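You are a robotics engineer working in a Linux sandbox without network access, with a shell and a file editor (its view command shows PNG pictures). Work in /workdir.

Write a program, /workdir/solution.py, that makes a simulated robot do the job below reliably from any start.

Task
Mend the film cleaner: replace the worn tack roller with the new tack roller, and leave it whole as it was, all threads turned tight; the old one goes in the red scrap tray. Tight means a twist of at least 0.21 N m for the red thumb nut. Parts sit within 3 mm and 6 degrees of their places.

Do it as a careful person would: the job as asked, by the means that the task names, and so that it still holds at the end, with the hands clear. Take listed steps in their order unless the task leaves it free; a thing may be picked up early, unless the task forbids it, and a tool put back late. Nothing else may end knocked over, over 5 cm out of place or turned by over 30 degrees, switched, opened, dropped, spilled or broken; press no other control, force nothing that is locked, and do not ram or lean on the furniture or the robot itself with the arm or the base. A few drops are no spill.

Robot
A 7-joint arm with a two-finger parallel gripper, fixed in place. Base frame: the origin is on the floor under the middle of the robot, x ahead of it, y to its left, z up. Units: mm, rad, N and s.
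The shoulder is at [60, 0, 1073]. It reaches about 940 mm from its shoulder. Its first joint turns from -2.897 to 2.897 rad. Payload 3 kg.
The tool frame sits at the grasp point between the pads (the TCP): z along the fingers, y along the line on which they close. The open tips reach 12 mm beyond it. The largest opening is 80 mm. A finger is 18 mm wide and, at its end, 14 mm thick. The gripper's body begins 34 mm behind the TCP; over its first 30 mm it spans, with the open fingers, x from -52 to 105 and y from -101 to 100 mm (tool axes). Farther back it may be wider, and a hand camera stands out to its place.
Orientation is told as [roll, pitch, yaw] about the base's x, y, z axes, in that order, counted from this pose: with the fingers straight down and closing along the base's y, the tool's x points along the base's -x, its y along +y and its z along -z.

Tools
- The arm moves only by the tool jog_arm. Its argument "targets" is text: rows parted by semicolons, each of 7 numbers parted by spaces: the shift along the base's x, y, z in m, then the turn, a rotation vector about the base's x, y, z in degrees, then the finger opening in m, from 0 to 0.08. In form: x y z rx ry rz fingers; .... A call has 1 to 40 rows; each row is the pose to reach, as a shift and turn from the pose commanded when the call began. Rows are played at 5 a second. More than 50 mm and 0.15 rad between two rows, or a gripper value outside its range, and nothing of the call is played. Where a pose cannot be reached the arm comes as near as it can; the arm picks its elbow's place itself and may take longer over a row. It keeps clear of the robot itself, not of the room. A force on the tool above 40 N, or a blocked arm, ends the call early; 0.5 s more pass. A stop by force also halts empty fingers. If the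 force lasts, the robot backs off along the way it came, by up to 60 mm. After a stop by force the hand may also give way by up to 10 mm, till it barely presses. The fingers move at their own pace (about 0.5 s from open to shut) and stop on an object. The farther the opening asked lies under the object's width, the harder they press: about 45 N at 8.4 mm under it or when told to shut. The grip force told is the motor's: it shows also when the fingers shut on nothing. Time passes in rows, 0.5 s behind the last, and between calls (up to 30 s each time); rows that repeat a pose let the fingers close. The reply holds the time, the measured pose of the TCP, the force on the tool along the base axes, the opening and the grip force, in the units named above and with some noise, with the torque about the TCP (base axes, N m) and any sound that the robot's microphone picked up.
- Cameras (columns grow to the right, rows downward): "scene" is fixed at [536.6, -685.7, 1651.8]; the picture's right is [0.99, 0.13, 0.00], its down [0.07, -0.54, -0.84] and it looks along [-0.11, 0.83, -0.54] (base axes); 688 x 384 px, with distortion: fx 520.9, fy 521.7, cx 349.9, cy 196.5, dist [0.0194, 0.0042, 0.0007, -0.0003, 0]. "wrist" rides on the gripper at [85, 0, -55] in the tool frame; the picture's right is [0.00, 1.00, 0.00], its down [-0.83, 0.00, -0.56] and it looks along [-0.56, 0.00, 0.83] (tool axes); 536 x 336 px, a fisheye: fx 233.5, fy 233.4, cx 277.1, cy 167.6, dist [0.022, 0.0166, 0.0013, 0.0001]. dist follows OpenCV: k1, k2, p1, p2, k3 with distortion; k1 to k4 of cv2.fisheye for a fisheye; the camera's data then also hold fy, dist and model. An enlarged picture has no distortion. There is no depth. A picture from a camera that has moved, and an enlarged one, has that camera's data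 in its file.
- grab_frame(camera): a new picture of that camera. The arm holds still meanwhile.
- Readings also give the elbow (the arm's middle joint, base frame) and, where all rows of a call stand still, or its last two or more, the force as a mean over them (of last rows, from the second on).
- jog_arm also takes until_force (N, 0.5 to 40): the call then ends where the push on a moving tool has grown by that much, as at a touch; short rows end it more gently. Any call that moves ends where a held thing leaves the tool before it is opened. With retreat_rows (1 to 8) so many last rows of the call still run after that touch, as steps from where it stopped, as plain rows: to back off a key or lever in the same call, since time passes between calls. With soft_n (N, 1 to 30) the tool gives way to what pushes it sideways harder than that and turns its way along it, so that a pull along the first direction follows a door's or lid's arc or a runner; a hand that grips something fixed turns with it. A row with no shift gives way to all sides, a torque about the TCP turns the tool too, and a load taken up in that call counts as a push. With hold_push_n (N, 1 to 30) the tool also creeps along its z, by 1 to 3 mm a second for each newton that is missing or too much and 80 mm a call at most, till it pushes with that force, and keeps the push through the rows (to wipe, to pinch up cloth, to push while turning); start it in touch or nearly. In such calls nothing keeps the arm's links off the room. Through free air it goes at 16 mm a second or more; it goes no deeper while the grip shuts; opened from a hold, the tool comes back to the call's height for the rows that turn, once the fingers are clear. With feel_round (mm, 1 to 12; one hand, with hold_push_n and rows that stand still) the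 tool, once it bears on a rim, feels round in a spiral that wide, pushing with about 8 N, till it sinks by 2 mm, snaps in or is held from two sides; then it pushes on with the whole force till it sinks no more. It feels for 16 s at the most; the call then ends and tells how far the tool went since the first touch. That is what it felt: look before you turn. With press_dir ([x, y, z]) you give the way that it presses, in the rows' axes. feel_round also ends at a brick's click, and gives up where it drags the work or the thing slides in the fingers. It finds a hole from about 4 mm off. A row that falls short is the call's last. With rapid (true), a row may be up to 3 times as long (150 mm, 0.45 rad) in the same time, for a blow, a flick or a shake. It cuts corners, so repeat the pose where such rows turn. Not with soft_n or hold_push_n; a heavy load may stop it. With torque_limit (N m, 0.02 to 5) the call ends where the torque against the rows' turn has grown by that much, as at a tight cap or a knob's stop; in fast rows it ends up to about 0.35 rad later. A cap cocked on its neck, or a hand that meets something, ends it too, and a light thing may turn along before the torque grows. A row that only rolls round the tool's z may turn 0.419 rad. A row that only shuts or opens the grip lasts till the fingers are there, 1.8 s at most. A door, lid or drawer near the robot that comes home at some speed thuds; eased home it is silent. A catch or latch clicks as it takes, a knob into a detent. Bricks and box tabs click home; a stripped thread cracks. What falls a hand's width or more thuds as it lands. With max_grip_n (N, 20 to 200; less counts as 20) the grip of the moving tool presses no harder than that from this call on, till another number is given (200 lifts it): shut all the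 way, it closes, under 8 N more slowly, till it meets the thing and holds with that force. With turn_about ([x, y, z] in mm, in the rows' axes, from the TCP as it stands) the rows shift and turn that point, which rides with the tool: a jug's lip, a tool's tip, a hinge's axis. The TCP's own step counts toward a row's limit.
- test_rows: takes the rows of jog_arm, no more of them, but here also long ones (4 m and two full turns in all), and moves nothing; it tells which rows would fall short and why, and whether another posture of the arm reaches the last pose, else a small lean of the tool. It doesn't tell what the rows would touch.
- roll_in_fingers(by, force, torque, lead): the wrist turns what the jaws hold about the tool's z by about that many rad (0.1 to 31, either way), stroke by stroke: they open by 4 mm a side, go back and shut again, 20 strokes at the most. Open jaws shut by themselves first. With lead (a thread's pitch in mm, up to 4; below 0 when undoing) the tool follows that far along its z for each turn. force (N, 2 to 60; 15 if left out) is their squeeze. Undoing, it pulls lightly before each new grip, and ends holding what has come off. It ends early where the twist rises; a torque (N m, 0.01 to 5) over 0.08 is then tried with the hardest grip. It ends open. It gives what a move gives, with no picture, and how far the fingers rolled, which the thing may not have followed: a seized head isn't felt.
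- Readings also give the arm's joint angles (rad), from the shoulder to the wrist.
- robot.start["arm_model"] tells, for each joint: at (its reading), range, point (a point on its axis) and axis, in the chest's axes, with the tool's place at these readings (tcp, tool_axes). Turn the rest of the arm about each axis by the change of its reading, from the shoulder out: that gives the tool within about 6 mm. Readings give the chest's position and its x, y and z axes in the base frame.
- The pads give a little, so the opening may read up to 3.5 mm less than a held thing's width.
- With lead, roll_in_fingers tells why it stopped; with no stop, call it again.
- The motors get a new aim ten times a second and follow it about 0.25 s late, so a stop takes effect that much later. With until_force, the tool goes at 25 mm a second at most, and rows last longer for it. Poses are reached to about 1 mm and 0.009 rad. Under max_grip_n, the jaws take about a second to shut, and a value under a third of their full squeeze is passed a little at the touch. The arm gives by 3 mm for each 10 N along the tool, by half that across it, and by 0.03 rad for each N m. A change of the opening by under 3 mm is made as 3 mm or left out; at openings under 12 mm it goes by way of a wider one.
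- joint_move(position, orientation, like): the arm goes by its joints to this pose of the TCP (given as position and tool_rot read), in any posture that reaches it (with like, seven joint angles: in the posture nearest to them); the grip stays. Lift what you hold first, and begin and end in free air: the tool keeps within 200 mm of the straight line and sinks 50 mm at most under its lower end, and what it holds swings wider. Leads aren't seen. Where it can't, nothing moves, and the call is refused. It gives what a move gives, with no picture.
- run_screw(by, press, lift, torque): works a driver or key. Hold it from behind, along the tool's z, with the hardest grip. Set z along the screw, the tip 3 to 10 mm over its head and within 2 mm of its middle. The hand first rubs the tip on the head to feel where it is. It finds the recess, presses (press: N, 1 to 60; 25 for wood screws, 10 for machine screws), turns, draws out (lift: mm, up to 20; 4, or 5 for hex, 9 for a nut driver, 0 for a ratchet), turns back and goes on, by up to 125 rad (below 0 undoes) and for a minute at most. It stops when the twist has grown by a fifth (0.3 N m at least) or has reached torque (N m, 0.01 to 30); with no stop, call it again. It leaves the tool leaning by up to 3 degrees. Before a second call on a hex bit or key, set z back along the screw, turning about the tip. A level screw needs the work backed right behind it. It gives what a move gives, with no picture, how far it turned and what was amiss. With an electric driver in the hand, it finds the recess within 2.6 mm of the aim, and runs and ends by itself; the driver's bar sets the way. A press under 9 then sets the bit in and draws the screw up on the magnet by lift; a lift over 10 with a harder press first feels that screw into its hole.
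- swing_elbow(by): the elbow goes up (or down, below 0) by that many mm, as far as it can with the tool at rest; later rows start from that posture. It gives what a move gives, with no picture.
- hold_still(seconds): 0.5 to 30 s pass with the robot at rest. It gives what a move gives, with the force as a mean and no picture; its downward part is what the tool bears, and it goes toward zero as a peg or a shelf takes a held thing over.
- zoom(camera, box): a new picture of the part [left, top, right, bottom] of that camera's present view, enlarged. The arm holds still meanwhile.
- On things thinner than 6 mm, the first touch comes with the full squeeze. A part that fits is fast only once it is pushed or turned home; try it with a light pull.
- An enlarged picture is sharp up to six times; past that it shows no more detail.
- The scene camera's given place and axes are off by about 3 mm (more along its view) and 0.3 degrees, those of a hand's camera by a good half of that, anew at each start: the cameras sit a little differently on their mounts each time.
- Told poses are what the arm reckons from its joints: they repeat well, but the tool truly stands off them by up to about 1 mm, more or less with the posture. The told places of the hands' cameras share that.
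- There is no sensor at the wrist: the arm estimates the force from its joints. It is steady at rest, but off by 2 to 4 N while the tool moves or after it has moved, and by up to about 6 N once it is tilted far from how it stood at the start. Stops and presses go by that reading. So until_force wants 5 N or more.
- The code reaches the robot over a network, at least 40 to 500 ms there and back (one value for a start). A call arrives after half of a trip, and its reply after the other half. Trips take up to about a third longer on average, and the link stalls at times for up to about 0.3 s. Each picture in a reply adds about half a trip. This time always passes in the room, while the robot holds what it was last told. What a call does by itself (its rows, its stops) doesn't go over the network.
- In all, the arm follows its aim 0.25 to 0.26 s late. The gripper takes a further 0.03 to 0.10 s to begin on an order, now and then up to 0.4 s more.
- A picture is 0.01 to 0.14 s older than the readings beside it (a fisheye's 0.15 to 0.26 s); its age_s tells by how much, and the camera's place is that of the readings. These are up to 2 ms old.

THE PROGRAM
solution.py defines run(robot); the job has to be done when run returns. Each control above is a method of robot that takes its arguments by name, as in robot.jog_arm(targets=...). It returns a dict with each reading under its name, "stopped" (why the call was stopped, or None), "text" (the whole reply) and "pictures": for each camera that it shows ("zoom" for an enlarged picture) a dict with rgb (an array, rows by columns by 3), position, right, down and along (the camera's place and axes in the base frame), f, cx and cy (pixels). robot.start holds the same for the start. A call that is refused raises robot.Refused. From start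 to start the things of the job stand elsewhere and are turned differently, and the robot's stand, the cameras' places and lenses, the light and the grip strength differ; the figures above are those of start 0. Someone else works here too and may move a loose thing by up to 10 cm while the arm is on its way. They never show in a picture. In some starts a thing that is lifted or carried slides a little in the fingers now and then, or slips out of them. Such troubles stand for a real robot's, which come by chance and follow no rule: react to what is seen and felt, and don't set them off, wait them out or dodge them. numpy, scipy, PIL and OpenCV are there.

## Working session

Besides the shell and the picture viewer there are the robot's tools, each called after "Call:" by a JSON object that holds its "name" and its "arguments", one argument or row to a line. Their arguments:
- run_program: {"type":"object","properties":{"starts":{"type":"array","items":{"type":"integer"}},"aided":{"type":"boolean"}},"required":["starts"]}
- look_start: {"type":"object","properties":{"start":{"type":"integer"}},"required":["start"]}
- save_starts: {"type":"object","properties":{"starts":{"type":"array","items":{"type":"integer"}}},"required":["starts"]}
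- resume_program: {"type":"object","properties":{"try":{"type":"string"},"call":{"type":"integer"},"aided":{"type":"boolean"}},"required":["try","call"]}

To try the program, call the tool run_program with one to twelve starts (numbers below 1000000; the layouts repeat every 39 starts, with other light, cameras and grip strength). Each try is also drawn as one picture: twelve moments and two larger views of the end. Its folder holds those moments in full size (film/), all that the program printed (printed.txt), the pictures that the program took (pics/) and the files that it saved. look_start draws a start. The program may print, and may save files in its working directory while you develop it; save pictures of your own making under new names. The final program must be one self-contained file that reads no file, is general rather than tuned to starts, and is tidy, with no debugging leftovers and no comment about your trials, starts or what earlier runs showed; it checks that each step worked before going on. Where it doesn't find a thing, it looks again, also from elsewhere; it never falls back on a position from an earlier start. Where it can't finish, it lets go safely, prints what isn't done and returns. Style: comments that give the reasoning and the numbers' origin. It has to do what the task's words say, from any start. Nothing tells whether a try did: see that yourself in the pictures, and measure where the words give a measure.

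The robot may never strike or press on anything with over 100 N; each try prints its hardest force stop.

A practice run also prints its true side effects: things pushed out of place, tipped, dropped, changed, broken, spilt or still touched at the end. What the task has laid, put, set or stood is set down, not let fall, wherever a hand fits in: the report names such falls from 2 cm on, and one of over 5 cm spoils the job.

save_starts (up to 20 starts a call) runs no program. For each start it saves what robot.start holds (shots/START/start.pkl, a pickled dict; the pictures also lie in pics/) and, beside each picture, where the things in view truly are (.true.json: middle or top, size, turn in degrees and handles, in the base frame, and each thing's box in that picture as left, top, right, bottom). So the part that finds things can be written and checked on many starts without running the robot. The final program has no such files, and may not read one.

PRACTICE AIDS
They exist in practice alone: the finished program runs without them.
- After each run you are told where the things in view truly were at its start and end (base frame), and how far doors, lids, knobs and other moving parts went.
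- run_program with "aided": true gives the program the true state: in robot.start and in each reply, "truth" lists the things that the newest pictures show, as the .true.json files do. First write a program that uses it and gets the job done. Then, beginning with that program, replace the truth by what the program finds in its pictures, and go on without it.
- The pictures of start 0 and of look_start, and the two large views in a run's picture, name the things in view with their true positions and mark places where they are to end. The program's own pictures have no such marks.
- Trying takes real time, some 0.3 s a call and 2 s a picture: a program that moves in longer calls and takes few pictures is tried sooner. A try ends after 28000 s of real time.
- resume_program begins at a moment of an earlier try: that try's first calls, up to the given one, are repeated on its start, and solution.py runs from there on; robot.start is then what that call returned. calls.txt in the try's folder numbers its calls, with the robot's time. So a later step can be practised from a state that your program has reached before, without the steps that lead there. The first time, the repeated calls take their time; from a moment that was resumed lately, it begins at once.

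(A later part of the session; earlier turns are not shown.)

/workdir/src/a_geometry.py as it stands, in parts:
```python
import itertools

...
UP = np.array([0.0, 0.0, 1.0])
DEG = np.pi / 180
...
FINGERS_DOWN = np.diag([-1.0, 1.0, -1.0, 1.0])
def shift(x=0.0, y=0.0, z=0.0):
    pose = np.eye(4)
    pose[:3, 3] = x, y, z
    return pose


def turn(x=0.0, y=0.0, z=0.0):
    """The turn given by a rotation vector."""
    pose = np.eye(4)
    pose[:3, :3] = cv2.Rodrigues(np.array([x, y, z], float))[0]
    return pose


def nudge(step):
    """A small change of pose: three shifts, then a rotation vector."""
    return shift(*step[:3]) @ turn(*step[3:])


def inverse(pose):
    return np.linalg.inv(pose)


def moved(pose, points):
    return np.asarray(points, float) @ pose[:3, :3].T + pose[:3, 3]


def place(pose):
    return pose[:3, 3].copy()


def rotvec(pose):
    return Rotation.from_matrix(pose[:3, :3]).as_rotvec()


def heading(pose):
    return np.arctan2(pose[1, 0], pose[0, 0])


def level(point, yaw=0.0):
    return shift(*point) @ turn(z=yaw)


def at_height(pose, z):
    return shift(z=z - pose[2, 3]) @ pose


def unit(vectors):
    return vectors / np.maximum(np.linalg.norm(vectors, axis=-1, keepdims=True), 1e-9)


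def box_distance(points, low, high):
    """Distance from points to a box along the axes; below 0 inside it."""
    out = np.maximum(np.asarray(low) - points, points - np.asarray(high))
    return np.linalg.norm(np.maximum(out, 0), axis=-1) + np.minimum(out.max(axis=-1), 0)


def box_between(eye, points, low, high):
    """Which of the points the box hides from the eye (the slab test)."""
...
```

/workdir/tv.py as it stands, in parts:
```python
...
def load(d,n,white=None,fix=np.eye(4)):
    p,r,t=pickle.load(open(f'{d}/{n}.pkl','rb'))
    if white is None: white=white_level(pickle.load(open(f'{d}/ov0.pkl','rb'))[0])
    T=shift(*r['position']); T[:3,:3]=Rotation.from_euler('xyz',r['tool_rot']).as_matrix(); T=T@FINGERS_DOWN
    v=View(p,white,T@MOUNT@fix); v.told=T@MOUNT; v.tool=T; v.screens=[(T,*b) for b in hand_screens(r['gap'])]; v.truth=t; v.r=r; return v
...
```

View /workdir/pics/v.png

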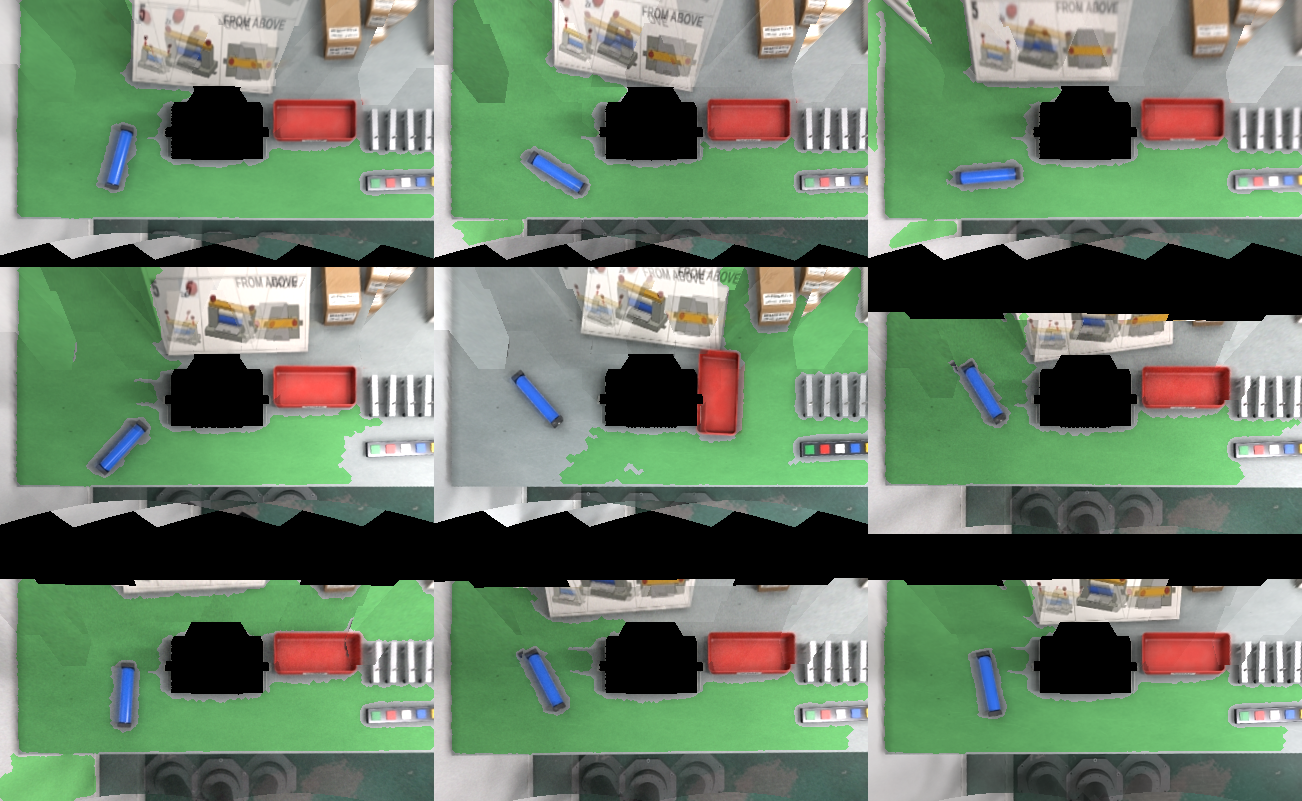

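```bash
cd /workdir && cat > src/c_vision.py <<'EOF'
# ======================================================================================
# Seeing
# ======================================================================================

# The hand camera's told seat on the tool; the program measures how far it is off.
MOUNT = np.array([[0, -0.8269, -0.5624, 85], [1, 0, 0, 0], [0, -0.5624, 0.8269, -55], [0, 0, 0, 1.0]])
# Mixes of red, green and blue that are higher on a part than beside it. They are linear,
# so blur does not shift an edge. Red is weighted to be 0 on the yellow bar.
HUES = {"red": (1, -1.3, 0), "yellow": (0, 1, -1), "blue": (-1, 0, 1), "dark": (-0.5, -0.5, -0.5)}


class View:
    """A picture, its camera's pose, and boxes (pose, low, high) that hide things in it."""

    def __init__(self, picture, pose=None, screens=()):
        self.picture, self.pose, self.screens = picture, pose, list(screens)
        if pose is None:
            self.pose = shift(*picture["position"])
            self.pose[:3, :3] = np.array([picture[name] for name in ("right", "down", "along")]).T
        # The palest third of a picture is table, walls and robot: that is taken for white.
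        rgb = picture["rgb"].astype(np.float32)
        pale = rgb.min(axis=-1)
        self.colour = rgb / (np.median(rgb[pale >= np.percentile(pale, 70)], axis=0) + 1)

    def project(self, points):
        """Pixels of points, by OpenCV's lens models; -1 where they are not in the picture."""
        p = self.picture
        x, y, z = np.moveaxis(moved(inverse(self.pose), points), -1, 0)
        if p["model"] == "fisheye":
            across = np.hypot(x, y) + 1e-9
            angle = np.arctan2(across, z)
            scale = angle * np.polyval([*p["dist"][::-1], 1], angle ** 2) / across
            x, y, good = x * scale, y * scale, angle < 62 * DEG  # farther out it is black
        else:
            x, y = x / np.maximum(z, 1), y / np.maximum(z, 1)
            k1, k2, p1, p2, k3 = p["dist"]
            r2 = np.minimum(x * x + y * y, 2)
            scale, good = np.polyval([k3, k2, k1, 1], r2), (z > 1) & (r2 < 2)
            x, y = (x * scale + 2 * p1 * x * y + p2 * (r2 + 2 * x * x),
                    y * scale + 2 * p2 * x * y + p1 * (r2 + 2 * y * y))
        # cx and cy count from a pixel's corner, OpenCV counts from its middle.
        pixels = np.stack([p["f"] * x + p["cx"], p["fy"] * y + p["cy"]], axis=-1) - 0.5
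        good &= ((pixels >= 0) & (pixels <= np.subtract(self.colour.shape[1::-1], 1))).all(axis=-1)
        return np.where(good[..., None], pixels, -1).astype(np.float32)

    def rays(self, pixels):
        """The directions (base frame) in which pixels look."""
        p = self.picture
        lens = np.array([[p["f"], 0, p["cx"]], [0, p["fy"], p["cy"]], [0, 0, 1]])
        undistort = cv2.fisheye.undistortPoints if p["model"] == "fisheye" else cv2.undistortPoints
        flat = undistort(pixels[:, None] + 0.5, lens, np.array(p["dist"], float))[:, 0]
        return unit(np.c_[flat, np.ones(len(flat))] @ self.pose[:3, :3].T)

    def sample(self, grid):
        """Colours at a grid of points, and which of the points are in plain sight."""
        pixels = self.project(grid)
        seen = pixels[..., 0] >= 0
        for pose, low, high in self.screens:
            back = inverse(pose)
            seen[seen] = ~box_between(moved(back, place(self.pose)), moved(back, grid[seen]), low, high)
        return cv2.remap(self.colour, pixels, None, cv2.INTER_LINEAR), seen

    def behind(self, screens):
        """The same view with more things in the way."""
        view = copy.copy(self)
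        view.screens = self.screens + list(screens)
        return view


def outline(solid, eye, count=72):
    """Points on a solid's outline as seen from the eye, with the ways along it and outward."""
    middle = (solid.low + solid.high) / 2
    rays = unit(solid.corners - eye)
    ahead = unit(rays[np.argmax(solid.corners[:, 0])] + rays[np.argmin(solid.corners[:, 0])] + unit(middle - eye))
    flat = rays @ np.linalg.svd(ahead[None])[2][1:].T / np.maximum(rays @ ahead, 0.02)[:, None]
    ring = solid.corners[ConvexHull(flat, qhull_options="QJ").vertices]
    sides = np.roll(ring, -1, axis=0) - ring
    # Long sides get fewer points than their due, so that a part's short ends have their say.
    lengths = np.linalg.norm(sides, axis=1)
    lengths = np.minimum(lengths, np.sqrt(40 * lengths))
    ends = np.cumsum(lengths)
    at = (np.arange(count) + 0.5) / count * ends[-1]
    i = np.searchsorted(ends, at)
    points = ring[i] + sides[i] * (1 - (ends[i] - at) / lengths[i])[:, None]
    outward = unit(np.cross(sides[i], points - eye))
    outward *= np.sign(np.sum(outward * (points - middle), axis=1))[:, None]
    return points, unit(sides[i]), outward


def find_edges(view, solids, pose, reach):
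    """Looks for each solid's outline up to `reach` mm (3 px at least) beside where it should be.

    Gives for each solid: how many outline points are in sight, those at which an edge was
    found, the normals of the planes through the camera in which these edges lie, and the
    width of a pixel there.
    """
    eye = moved(inverse(pose), place(view.pose))
    steps = np.linspace(-1, 1, 41)
    found = []
    for solid in solids:
        points, along, outward = outline(solid, eye)
        pixel = np.linalg.norm(points - eye, axis=1) / view.picture["f"]
        span = np.maximum(reach, 3 * pixel)
        lines = points[:, None] + outward[:, None] * np.outer(span, steps)[..., None]
        colour, seen = view.sample(moved(pose, lines))
        clear = seen[:, 12:29].all(axis=1)
        for other in solids:
            if other is not solid and not other.hole:
                clear &= ~box_between(eye, points, other.low + 1.2, other.high - 1.2)
        clear &= clear.mean() > 0.2  # scraps of a mostly hidden outline only catch wrong edges
        # The slope is smoothed over about a pixel and scaled to the height of the step.
        blur = max(1.0, 16 * np.median(pixel / span))
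        slope = ndimage.gaussian_filter1d(colour, blur, axis=1, order=1, mode="nearest") * blur * 2.5
        if solid.hue == "any":
            fall = np.linalg.norm(slope, axis=-1)
        else:
            fall = slope @ HUES[solid.hue] * (1 if solid.hole else -1)
        fall *= ndimage.minimum_filter1d(seen, 2 * int(2 * blur) + 1, axis=1)
        before, here, after = fall[:, :-2], fall[:, 1:-1], fall[:, 2:]
        peaks = here * (here >= np.maximum(before, after)) * (np.minimum(before, after) > 0)
        best = np.arange(len(points)), np.argmax(peaks * np.exp(-steps[1:-1] ** 2), axis=1)
        good = clear & (peaks[best] > 0.035)  # above the grain
        between = (before - after)[best] / np.minimum(before - 2 * here + after, -1e-9)[best] / 2
        offset = span * (steps[1:-1][best[1]] + between / 20)
        normals = unit(np.cross(along, points + outward * offset[:, None] - eye))
        normals = normals @ (inverse(view.pose) @ pose)[:3, :3].T
        found.append((clear.sum(), points[good], normals[good], pixel[good]))
    return found


def fit(views, solids, pose, spread, reaches=(8, 4, 2, 1.2), mount_spread=(0,) * 6):
    """Moves a part's pose until its outline lies on the edges in the pictures.

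    `spread` tells how far each of the six freedoms (the part's axes) may be off; with
    `mount_spread` the camera's seat on the hand is fitted too. Gives the pose, the share of
    the outline that was found (for the worst solid), and the correction to the seat.
    """
    spread = np.r_[spread, mount_spread]
    free = spread > 0

    def state(values):
        step = np.zeros(12)
        step[free] = values * spread[free]
        return pose @ nudge(step[:6]), nudge(step[6:])

    def misses(values, edges):
        """Distances from the edges, in units of their noise: 0.2 mm and a third of a pixel."""
        part, fix = state(values)
        to_cameras = [inverse(view.pose @ fix) @ part for view in views]
        return [[np.sum(moved(to_camera, points) * normals, axis=1) / np.hypot(0.2, 0.35 * pixel)
                 for _, points, normals, pixel in found] for to_camera, found in zip(to_cameras, edges)]

    values = np.zeros(free.sum())
    for reach in reaches:
        part, fix = state(values)
        edges = []
        for view in map(copy.copy, views):
            view.pose = view.pose @ fix
            edges.append(find_edges(view, solids, part, reach))
        # Neighbouring points err alike, so the spread is counted three times against them.
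        values = least_squares(lambda v: np.concatenate([*itertools.chain(*misses(v, edges)), v, v, v]),
                               values, loss="cauchy", f_scale=reach, max_nfev=20).x
    hits = np.sum([[np.sum(np.abs(miss) < 3) for miss in row] for row in misses(values, edges)], axis=0)
    tried = np.sum([[entry[0] for entry in found] for found in edges], axis=0)
    shares = [hit / n for hit, n, solid in zip(hits, tried, solids) if n and not solid.hole]
    part, fix = state(values)
    return part, min(shares, default=0.0), fix


def ramp(value, none, full):
    return np.clip((value - none) / (full - none), 0, 1)


def colour_maps(colour):
    """How much each pixel is of each colour, from 0 to 1. Shares of the sum are proof against shade."""
    r, g, b = np.moveaxis(colour, -1, 0)
    total = r + g + b + 0.1
    maps = {"red": ramp((r - np.maximum(g, b)) / total, 0.12, 0.22),
            "yellow": ramp((np.minimum(r, g) - b) / total, 0.14, 0.22),
            "blue": ramp((b - r) / total, 0.2, 0.32)}
    plain = 1 - np.maximum.reduce(list(maps.values()))
    light = colour.mean(axis=-1)
    maps["dark"], maps["white"] = plain * ramp(light, 0.8, 0.55), plain * ramp(light, 1.1, 1.3)
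    maps["dull"] = plain - maps["white"]
    return maps


def find_machine(view, shoulder):
    """The machine's pose from one picture, or None.

    Each yellow patch is tried as the bar, whose length gives its distance. The bars drawn on
    the instruction card are small, so they come out far beyond the arm's reach.
    """
    yellow = (colour_maps(view.colour)["yellow"] > 0.5).astype(np.uint8)
    _, labels, stats, _ = cv2.connectedComponentsWithStats(yellow)
    best, best_share = None, 0.5
    for label in 1 + np.argsort(-stats[1:, cv2.CC_STAT_AREA])[:8]:
        rays = view.rays(np.argwhere(labels == label)[:, ::-1])
        if len(rays) < 40 or rays[:, 2].max() > -0.1:
            continue
        flat = rays / -rays[:, 2:]
        way = np.linalg.svd(flat - flat.mean(axis=0), full_matrices=False)[2][0]
        first, last = np.percentile(flat @ way, (1, 99))
        middle = flat.mean(axis=0) + way * ((first + last) / 2 - flat.mean(axis=0) @ way)
        middle = place(view.pose) + middle * 250 / (last - first)
        if np.linalg.norm(middle - shoulder) > 1100:
            continue
        way *= np.sign(np.cross(way, middle - shoulder)[2])
        guess = level(middle - UP * BAR_SEAT, np.arctan2(way[1], way[0]))
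        pose, share, _ = fit([view], MACHINE_TOP, guess, (60, 60, 60, 0, 0, 0.1), (14, 10, 6, 3, 2))
        if share > best_share:
            best, best_share = pose, share
    return best


CELL = 3.0  # of all maps of the table


def cells(middle, half):
    spans = (np.arange(m - h, m + h, CELL) for m, h in zip(middle, half))
    return np.stack(np.meshgrid(*spans, indexing="ij"), axis=-1)


class TopView:
    """Pictures laid onto a level plane of the machine's frame. The table's colour is made 1."""

    def __init__(self, views, frame, grid, height):
        self.frame, self.grid, self.height = frame, grid, height
        points = moved(frame, np.dstack([grid, np.full(grid.shape[:2], height)]))
        self.colours, weights = [], []
        for view in views:
            colour, seen = view.sample(points)
            # Steep sight counts most: there things hide the least of the table.
            weight = seen * unit(place(view.pose) - points)[..., 2] ** 8
            # Each picture has its own exposure. Most of the grey under the camera is table.
            grey = (weight > 0.1 * weight.max()) & (np.ptp(colour, axis=-1) < 0.25 * colour.mean(axis=-1))
            self.colours.append(colour / (np.median(colour[grey], axis=0) if grey.any() else 1))
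            weights.append(weight)
        self.seen = np.sum(weights, axis=0) > 1e-5
        self.weights = (weights / (np.sum(weights, axis=0) + 1e-12)).astype(np.float32)

    def bare(self):
        """The cells that show the table's own colour, shaded or not, and no edge."""
        votes = 0
        for colour, weight in zip(self.colours, self.weights):
            ratio = np.log(cv2.GaussianBlur(colour, (0, 0), 1) + 0.02)
            light = ratio.mean(axis=-1)
            even = (np.ptp(ratio, axis=-1) < 0.13) & (np.hypot(*np.gradient(light)) < 0.03)
            votes = votes + weight * (even & (light > -0.5) & (light < 0.3))
        # Specks and scratches are smaller than 15 x 15 mm.
        spots, _ = ndimage.label(votes <= 0.5)
        return (votes > 0.5) | (np.bincount(spots.ravel())[spots] < 25)

    def candidates(self, part, allowed):
        """Poses in the allowed cells at which the part's marks stand out, the best first."""
        maps = colour_maps(np.einsum("vxy,vxyc->xyc", self.weights, self.colours))
        count = int((np.hypot(*part.half[:2]) + 25) / CELL)
        x, y = np.mgrid[-count:count + 1, -count:count + 1] * CELL
        yaws = [0.0] if part.kind == "nut" else np.arange(0, 180, 5) * DEG
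        scores = []
        for yaw in yaws:
            along, across, marks = x * np.cos(yaw) + y * np.sin(yaw), y * np.cos(yaw) - x * np.sin(yaw), []
            for colour, at, length, width in part.marks:
                out = np.maximum(np.abs(along - at) - length, np.abs(across) - width)
                inside, around = out <= 0, (out > 10) & (out < 22) & (colour != "dull")
                kernel = inside / inside.sum() - around / max(around.sum(), 1)
                marks.append(cv2.filter2D(maps[colour] * self.seen, -1, kernel, borderType=cv2.BORDER_CONSTANT))
            scores.append((np.min(marks, axis=0) + np.mean(marks, axis=0)) / 2)
        score, which = np.max(scores, axis=0) * allowed, np.argmax(scores, axis=0)
        for _ in range(4):
            cell = np.unravel_index(np.argmax(score), score.shape)
            if score[cell] < 0.3:
                return
            yield self.frame @ level((*self.grid[cell], self.height), yaws[which[cell]])
            score[np.linalg.norm(self.grid - self.grid[cell], axis=-1) < 25] = 0


EOF
sed -i 's/^import itertools/import copy\nimport itertools/' src/a_geometry.py
cat > src/d_arm.py <<'EOF'
# ======================================================================================
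# The arm
# ======================================================================================


class Mishap(Exception):
    """A step did not work out."""


def hand_boxes(gap):
    """The hand as boxes in the tool frame: the four of the fingers first. From the robot's
    description and from pictures of it."""
    y = gap / 2
    return [((-9, y, -6), (9, y + 15, 12)), ((-9, -y - 15, -6), (9, -y, 12)),
            ((-11, y + 3, -37), (11, y + 26, -9)), ((-11, -y - 26, -37), (11, -y - 3, -9)),
            ((-20, -101, -113), (20, 101, -34)),  # body
            ((-52, -17, -85), (-29, 17, -46)),  # the box on its back
            ((76, -13, -86), (110, 13, -50)),  # camera
            ((-50, -90, -250), (50, 60, -113))]  # flange, wrist and its knob


def surface(boxes, spacing=8.0):
    """Points on the faces of boxes."""
    points = []
    for low, high in boxes:
        spans = (np.linspace(a, b, int(np.ceil((b - a) / spacing)) + 1) for a, b in zip(low, high))
        grid = np.stack(np.meshgrid(*spans), axis=-1).reshape(-1, 3)
        points.append(grid[box_distance(grid, low, high) > -1e-6])
    return np.vstack(points)


def tool_at(point, yaw, pitch=0.0):
    """The hand above a point, its camera toward `yaw`. A pitch lifts the camera's side."""
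    return level(point, yaw + np.pi) @ FINGERS_DOWN @ turn(y=pitch)


class Arm:
    def __init__(self, robot):
        self.robot = robot
        start = robot.start
        self.shoulder = start["chest position"] + np.dot(start["arm_model"]["point"][0], start["chest axes"])
        self.mount = MOUNT
        self.opening = 80.0  # the one asked for
        self.held = None  # the part in the jaws
        self.grasp = None  # its pose in the tool frame
        self.note(start)

    def note(self, reply):
        self.reply = reply
        self.pose = shift(*reply["position"])
        self.pose[:3, :3] = Rotation.from_euler("xyz", reply["tool_rot"]).as_matrix() @ FINGERS_DOWN[:3, :3]
        self.gap = reply["finger_gap"]
        return reply

    def bearing(self, point):
        return np.arctan2(*(point - self.shoulder)[1::-1])

    def split(self, pose):
        """An orientation as the fingers' lean from straight down, and the yaw.

        The last joint turns 164 degrees each way from a yaw 45 degrees left of the arm's
        bearing; the yaw is counted on from there, so no move runs through the joint's end.
        """
        axis = np.cross(UP, -pose[:3, 2])
        lean = unit(axis) * np.arctan2(np.linalg.norm(axis), -pose[2, 2])
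        middle = self.bearing(place(pose)) + 45 * DEG
        off = (heading(turn(*-lean) @ pose @ FINGERS_DOWN) - middle + np.pi) % (2 * np.pi) - np.pi
        return lean, middle + off, off

    def reaches(self, pose):
        """By the arm's model the wrist lies 207 mm behind the TCP and 88 mm to the side, and
        at most 719 mm from the shoulder."""
        flange = place(pose) - 207 * pose[:3, 2] - self.shoulder
        wrist = flange - 88 * unit(flange - pose[:3, 2] * (flange @ pose[:3, 2]))
        return 270 < np.linalg.norm(wrist) < 709 and abs(self.split(pose)[2]) < 150 * DEG

    def line(self, start, end, step=30.0):
        """Rows from one pose to another, starting and ending gently."""
        (lean0, yaw0, _), (lean1, yaw1, _) = self.split(start), self.split(end)
        way = place(end) - place(start)
        count = max(np.linalg.norm(way) / step, (np.linalg.norm(lean1 - lean0) + abs(yaw1 - yaw0)) / 0.14)
        count = int(count * np.pi / 2) + 1
        shares = (1 - np.cos(np.pi * np.arange(1, count + 1) / count)) / 2
        return [shift(*(place(start) + way * s)) @ turn(*(lean0 + (lean1 - lean0) * s))
                @ turn(z=yaw0 + (yaw1 - yaw0) * s) @ FINGERS_DOWN for s in shares]

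    def play(self, poses, **options):
        """Plays rows, counted from the measured pose. Gives why they were stopped, or None."""
        start = self.pose
        for first in range(0, len(poses), 40):
            rows = [(*(place(pose) - place(start)) / 1000, *rotvec(pose @ inverse(start)) / DEG, self.opening / 1000)
                    for pose in poses[first:first + 40]]
            targets = "; ".join(" ".join(f"{value:.6f}" for value in row) for row in rows)
            stopped = self.note(self.robot.jog_arm(targets=targets, **options))["stopped"]
            self.feel_hold()
            if stopped:
                return stopped
            start = poses[:first + 40][-1]
        return None

    def feel_hold(self):
        """The pads give up to 3.5 mm; jaws that are closer than that have lost the part."""
        if self.held and self.gap < self.held.width - 5:
            part, self.held = self.held, None
            part.lost_at = self.pose @ self.grasp
            raise Mishap(f"the {part.name} is not in the fingers")

    def go(self, *targets, step=30.0):
        """Straight lines through free air."""
        rows = []
        for target in targets:
            rows += self.line(rows[-1] if rows else self.pose, target, step)
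        if self.play(rows):
            raise Mishap("the arm met something on its way")
        if "out of reach" in self.reply["text"] and np.linalg.norm(place(self.pose) - place(targets[-1])) > 8:
            raise Mishap("the arm does not reach the place")

    def creep(self, way, step, force, sway=(0.0, 0.0), frame=np.eye(4)):
        """Moves in short rows until the push has grown by `force`; tells whether it has.

        With `sway` the hand swings that far along the frame's x and y meanwhile, slowly and
        out of step, so that a part that is a little off comes to its opening by and by.
        """
        count = int(np.ceil(np.linalg.norm(way) / step)) or 1
        rows = []
        for k in range(1, count + 1):
            swing = np.multiply(sway, np.sin(2 * np.pi * k / np.array([14, 10]))) * min(1, (count - k) / 3)
            rows.append(shift(*(np.multiply(way, k / count) + frame[:3, :2] @ swing)) @ self.pose)
        return self.play(rows, until_force=force) is not None

    def settle(self, target, points=((0, 0, 0),), within=0.3):
        """Trims the pose until points of the tool frame stand over their places.

        The joints stick a little and then jump, so only about half of each error is taken.
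        """
        for _ in range(10):
            miss = np.linalg.norm((moved(self.pose, points) - moved(target, points))[:, :2], axis=1).max()
            if miss < within:
                break
            error = inverse(self.pose) @ target
            self.play([self.pose @ nudge(0.55 * np.r_[place(error), rotvec(error)])] * 2)
        if miss > 3:
            raise Mishap("the arm does not come to the place")

    def fingers(self, opening):
        self.opening = min(opening, 80.0)
        self.play([self.pose] * 4)

    def roll(self, **how):
        reply = self.note(self.robot.roll_in_fingers(**how))
        self.opening = min(self.gap, 80.0)
        return reply

    def look(self):
        """A picture from the hand. It is up to 0.26 s old, so the arm first comes to rest.

        The camera's pose is reckoned from the tool's reading: then what is seen is in the
        arm's own coordinates, and the error of the arm's reckoning drops out.
        """
        self.note(self.robot.hold_still(seconds=0.5))
        self.feel_hold()
        picture = self.robot.grab_frame(camera="wrist")["pictures"]["wrist"]
        margin = np.array([4, 0, 2])
        screens = [(self.pose, low - margin, high + margin) for low, high in hand_boxes(self.gap + 1)[:5]]
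        return View(picture, self.pose @ self.mount, screens)

    def look_from_afar(self):
        return View(self.robot.grab_frame(camera="scene")["pictures"]["scene"])


EOF
cat > src/e_plan.py <<'EOF'
# ======================================================================================
# Planning: where the hand has room, how to grip, where to lay things and how to get there
# ======================================================================================

OPEN_BY = 22.0  # the jaws come down this much wider than the part
LET_GO_BY = 10.0  # and open this much to leave it


def grip(x, z, pitch=0.0, roll=0.0):
    """The tool's pose in a part's frame, its camera toward the part's +x."""
    return turn(x=roll * DEG) @ tool_at((x, 0, z), 0.0, pitch * DEG)


# The grips with which the parts go into the machine; the fingertips stay 2.5 mm over the table.
# Bar: 30 mm off its middle, the camera looks straight down through a hole. Roller: pitched,
# the camera clears post and stud while the roller is in the lower seat, and sees a block.
WORK_GRIPS = {"nut": grip(0, 6), "bar": grip(30, 8.5), "roller": grip(3, 0, 13)}


def grips(part):
    """All grips on a part with their costs, the work grip first. The others are for tight or
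    far places. Farther than 50 mm from its middle, a roller's weight turns it in the pads."""
    if part.kind == "roller":
        others = [(20 + abs(x) / 2 + abs(pitch - 13) / 2 + abs(roll), grip(x, abs(roll) / 5, pitch, roll))
                  for x in (3, -25, 25, -50, 50) for pitch in (13, 0, 25, -12, 36, -24)
                  for roll in (0, -10, 10, -20, 20, -28, 28)]
    else:
        others = [(20 + abs(x) / 2 + abs(pitch), grip(x, WORK_GRIPS[part.kind][2, 3] + abs(pitch) / 10, pitch))
                  for x in ((0, -30, 30) if part.kind == "bar" else (0,)) for pitch in (0, 15, -15, 30)]
    body = surface(hand_boxes(0)[4:7])
    others = [(cost, pose) for cost, pose in others if box_distance(moved(pose, body), -part.half, part.half).min() > 3]
    return [(0.0, WORK_GRIPS[part.kind])] + sorted(others, key=lambda entry: entry[0])


def likenesses(part, pose):
    """The poses that look the same as this one."""
    return [pose @ turn(z=yaw * DEG) for yaw in range(0, 360, 30 if part.kind == "nut" else 180)]


class Bench:
    """A map of the table in the machine's frame."""

    def __init__(self, arm, frame, parts):
        self.arm, self.frame, self.parts = arm, frame, parts
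        self.grid = cells((0, 0), (660, 420))
        self.points = np.dstack([self.grid, np.zeros(self.grid.shape[:2])])
        self.clutter = np.zeros(self.grid.shape[:2])  # heights of what is neither machine nor part
        self.open_table = np.ones(self.grid.shape[:2], bool)

    def machine_screens(self):
        return [(self.frame, low, high) for low, high in MACHINE_BOXES]

    def loose(self, but=None):
        return [part for part in self.parts
                if part.pose is not None and part.seat is None and part not in (but, self.arm.held)]

    def learn(self, views):
        """Whatever is not bare table, machine or a known part is taken for an obstacle."""
        screens = self.machine_screens() + [(part.pose, -part.half - 3, part.half + 3) for part in self.loose()]
        top = TopView([view.behind(screens) for view in views], self.frame, self.grid, 0.0)
        bare = top.bare() & top.seen
        stretches, _ = ndimage.label(ndimage.binary_opening(bare, iterations=3))
        table = stretches == 1 + np.argmax(np.bincount(stretches.ravel(), minlength=2)[1:])
        # The machine stands square to the table; before the front edge there is only floor.
        edge = np.median(np.argmax(table[table.any(axis=1)], axis=1))
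        behind_edge = np.arange(bare.shape[1]) >= edge
        self.open_table = table & behind_edge
        # Fringes narrower than 15 mm are shade. An obstacle's height is not seen: it is taken
        # to rise as steeply as the instruction card does, up to the card's 270 mm.
        other = ndimage.binary_opening(top.seen & ~bare & behind_edge, iterations=2)
        self.clutter = other * np.minimum(270, 15 + 2.5 * CELL * ndimage.distance_transform_edt(other))

    def distance(self, part, pose):
        """Each cell's distance from what a part covers of the table; below 0 under it."""
        flat = moved(inverse(level(place(pose), heading(pose))) @ self.frame, self.points)[..., :2]
        return box_distance(flat, -part.half[:2], part.half[:2])

    def terrain(self, margin, but=None, clutter=True):
        """Heights over the table of everything on it, widened by a margin."""
        heights = self.clutter * clutter
        for low, high in MACHINE_BOXES:
            heights = np.maximum(heights, high[2] * (box_distance(self.grid, low[:2], high[:2]) <= 0))
        for part in self.loose(but):
            distance = self.distance(part, part.pose)
            top = moved(inverse(self.frame) @ part.pose, surface([(-part.half, part.half)], 300))[:, 2].max()
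            # The tray's walls take up its outer 6 mm; its floor lies 26 mm under the rim.
            hollow = 26 * (distance < -6) * (part.kind == "tray")
            heights = np.maximum(heights, (top - hollow) * (distance <= 0))
        size = 2 * int(round(margin / CELL)) + 1
        return cv2.dilate(heights, cv2.getStructuringElement(cv2.MORPH_ELLIPSE, (size, size)))

    def lookup(self, values, points):
        """A map's values at points of the machine's frame."""
        index = np.round((points[..., :2] - self.grid[0, 0]) / CELL).astype(int)
        return values[tuple(np.moveaxis(index.clip(0, np.subtract(values.shape, 1)), -1, 0))]

    def headroom(self, terrain, pose, points):
        """How high the worst of a body's points stays over the terrain."""
        points = moved(inverse(self.frame) @ pose, points)
        return (points[:, 2] - self.lookup(terrain, points)).min()

    def room_test(self, part, wider, margin=5, clutter=True):
        """A test of tool poses at a part: within reach, and with room for the opened hand."""
        terrain, hand = self.terrain(margin, part, clutter), surface(hand_boxes(part.width + wider))
        return lambda tool: self.arm.reaches(tool) and self.headroom(terrain, tool, hand) > 1

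    def plan_pick(self, part, choice):
        """The cheapest way to grip a part where it lies: its pose, the grip and the opening.

        If there is none, the jaws open less, and then the obstacles that were only guessed
        from the table's colour are left out; the hand comes down feeling its way anyhow.
        """
        here = self.arm.split(self.arm.pose)[1]
        for wider, margin, clutter in ((OPEN_BY, 6, True), (LET_GO_BY, 3, True), (LET_GO_BY, 3, False)):
            fits = self.room_test(part, wider, margin, clutter)
            for _, hold in choice:
                poses = [pose for pose in likenesses(part, part.pose) if fits(pose @ hold)]
                if poses and part.kind == "nut":
                    poses.sort(key=lambda pose: abs(self.arm.split(pose @ hold)[1] - here))
                if poses:
                    return poses[0], hold, part.width + wider
        raise Mishap(f"the hand has no room at the {part.name}")

    def plan_parking(self, part, hold, next_hold):
        """A bare place near the part where it can be laid with one grip and taken with the next."""
        edge = ndimage.distance_transform_edt(self.open_table) * CELL
        near = np.full(edge.shape, np.inf)
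        for other in self.loose(part):
            near = np.minimum(near, self.distance(other, other.pose))
        # Things lie 30 mm apart at least, for the fingers; more room, also from edges, is better.
        price = np.where((edge < 12) | (near < 30), np.inf, 2 * np.maximum(0, 45 - edge) + 2 * np.maximum(0, 70 - near))
        here = moved(inverse(self.frame), place(self.arm.pose))
        spots = self.points[::5, ::5].reshape(-1, 3)
        spots = spots[np.isfinite(self.lookup(price, spots)) & (spots[:, 1] < 60)]
        footprint = surface([(-part.half * (1, 1, 0), part.half * (1, 1, 0))], 12)
        options = []
        for yaw in (0, 180, 90, -90, 45, -45, 135, -135):
            under = spots[:, None] + moved(turn(z=yaw * DEG), footprint)
            costs = self.lookup(price, under).max(axis=1) + np.linalg.norm((spots - here)[:, :2], axis=1) / 3
            options += [(cost + (yaw != 0) * 60, yaw, *spot[:2]) for cost, spot in zip(costs, spots) if cost < np.inf]
        fits = self.room_test(part, OPEN_BY, 12)
        for _, yaw, x, y in sorted(options):
            pose = self.frame @ level((x, y, part.half[2]), yaw * DEG)
            if fits(pose @ hold) and any(fits(same @ next_hold) for same in likenesses(part, pose)):
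                return pose
        raise Mishap(f"there is no free place for the {part.name}")

    def plan_scrapping(self, part, tray, holds):
        """A pose for a roller in the tray and the first of the grips that can bring it there.

        Inside, the tray is 220 x 100 mm, with its floor 11 mm under its middle. A roller that
        is rolled a little lands on its blocks' edges and settles when it is let go.
        """
        options = sorted((abs(x) + abs(y) / 3 + 2 * abs(roll), x, y, roll, yaw) for x in (0, -8, 8)
                         for y in (0, -9, 9, -18, 18) for roll in (0, -6, 6, -12, 12, -18, 18) for yaw in (0, 180))
        poses = [tray.pose @ level((x, y, -11 + 18 * (np.cos(roll * DEG) + abs(np.sin(roll * DEG)))), yaw * DEG)
                 @ turn(x=roll * DEG) for _, x, y, roll, yaw in options]
        for clutter in (True, False):
            fits = self.room_test(part, LET_GO_BY, 4, clutter)
            for hold in holds:
                for pose in poses:
                    if fits(pose @ hold):
                        return pose, hold
        raise Mishap("the hand has no room at the tray")

    def route(self, target, lowest=-np.inf):
        """Poses that lead to a target in free air: up, across and down.

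        It goes across as low as leaves 20 mm of room, so that a part that slips does not fall
        far. Where that is high or out of reach, it goes round by a way nearer to the robot.
        """
        arm, start = self.arm, self.arm.pose
        body = surface(hand_boxes(arm.gap), 12)
        if arm.held:
            body = np.vstack([body, moved(arm.grasp, surface([(-arm.held.half, arm.held.half)], 12))])
        terrain, best = self.terrain(18), None
        for pull in (0, 100, 200):
            inward = [shift(*(pull * unit((arm.shoulder - place(pose)) * (1, 1, 0)))) @ pose for pose in (start, target)]
            corners = [at_height(pose, 0) for pose in ([start, *inward, target] if pull else [start, target])]
            way = corners[:1] + [row for a, b in zip(corners, corners[1:]) for row in arm.line(a, b, 20)]
            height = max(20 - min(self.headroom(terrain, row, body) for row in way), start[2, 3], target[2, 3], lowest)
            cost = height + pull / 4 + 1000 * np.mean([not arm.reaches(at_height(row, height)) for row in way])
            if best is None or cost < best[0]:
                best = cost, [at_height(corner, height) for corner in corners] + [target]
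        return best[1]


EOF
grep -n "roll_in" runs/010_start1/log.txt | cut -c1-120; grep -A14 "roll_in" runs/010_start1/log.txt | grep -E "^position|rolled|strokes|stopped|finger_gap" | tr '\n' ' ' | cut -c1-1500
```

```text
270:--- roll_in_fingers{'by': -31, 'force': 20, 'lead': -1.25}
292:--- roll_in_fingers{'by': -31, 'force': 20, 'lead': -1.25}
314:--- roll_in_fingers{'by': -31, 'force': 20, 'lead': -1.25}
position: [461.0, 640.8, 885.2] finger_gap: 45.9 fingers rolled: -17.977 strokes: 6 position: [461.2, 641.4, 886.8] finger_gap: 44.8 fingers rolled: -12.392 strokes: 5 position: [461.7, 641.2, 893.1] finger_gap: 28.6 fingers rolled: -9.425 strokes: 4 stopped: it has come off its thread and is still held 
```

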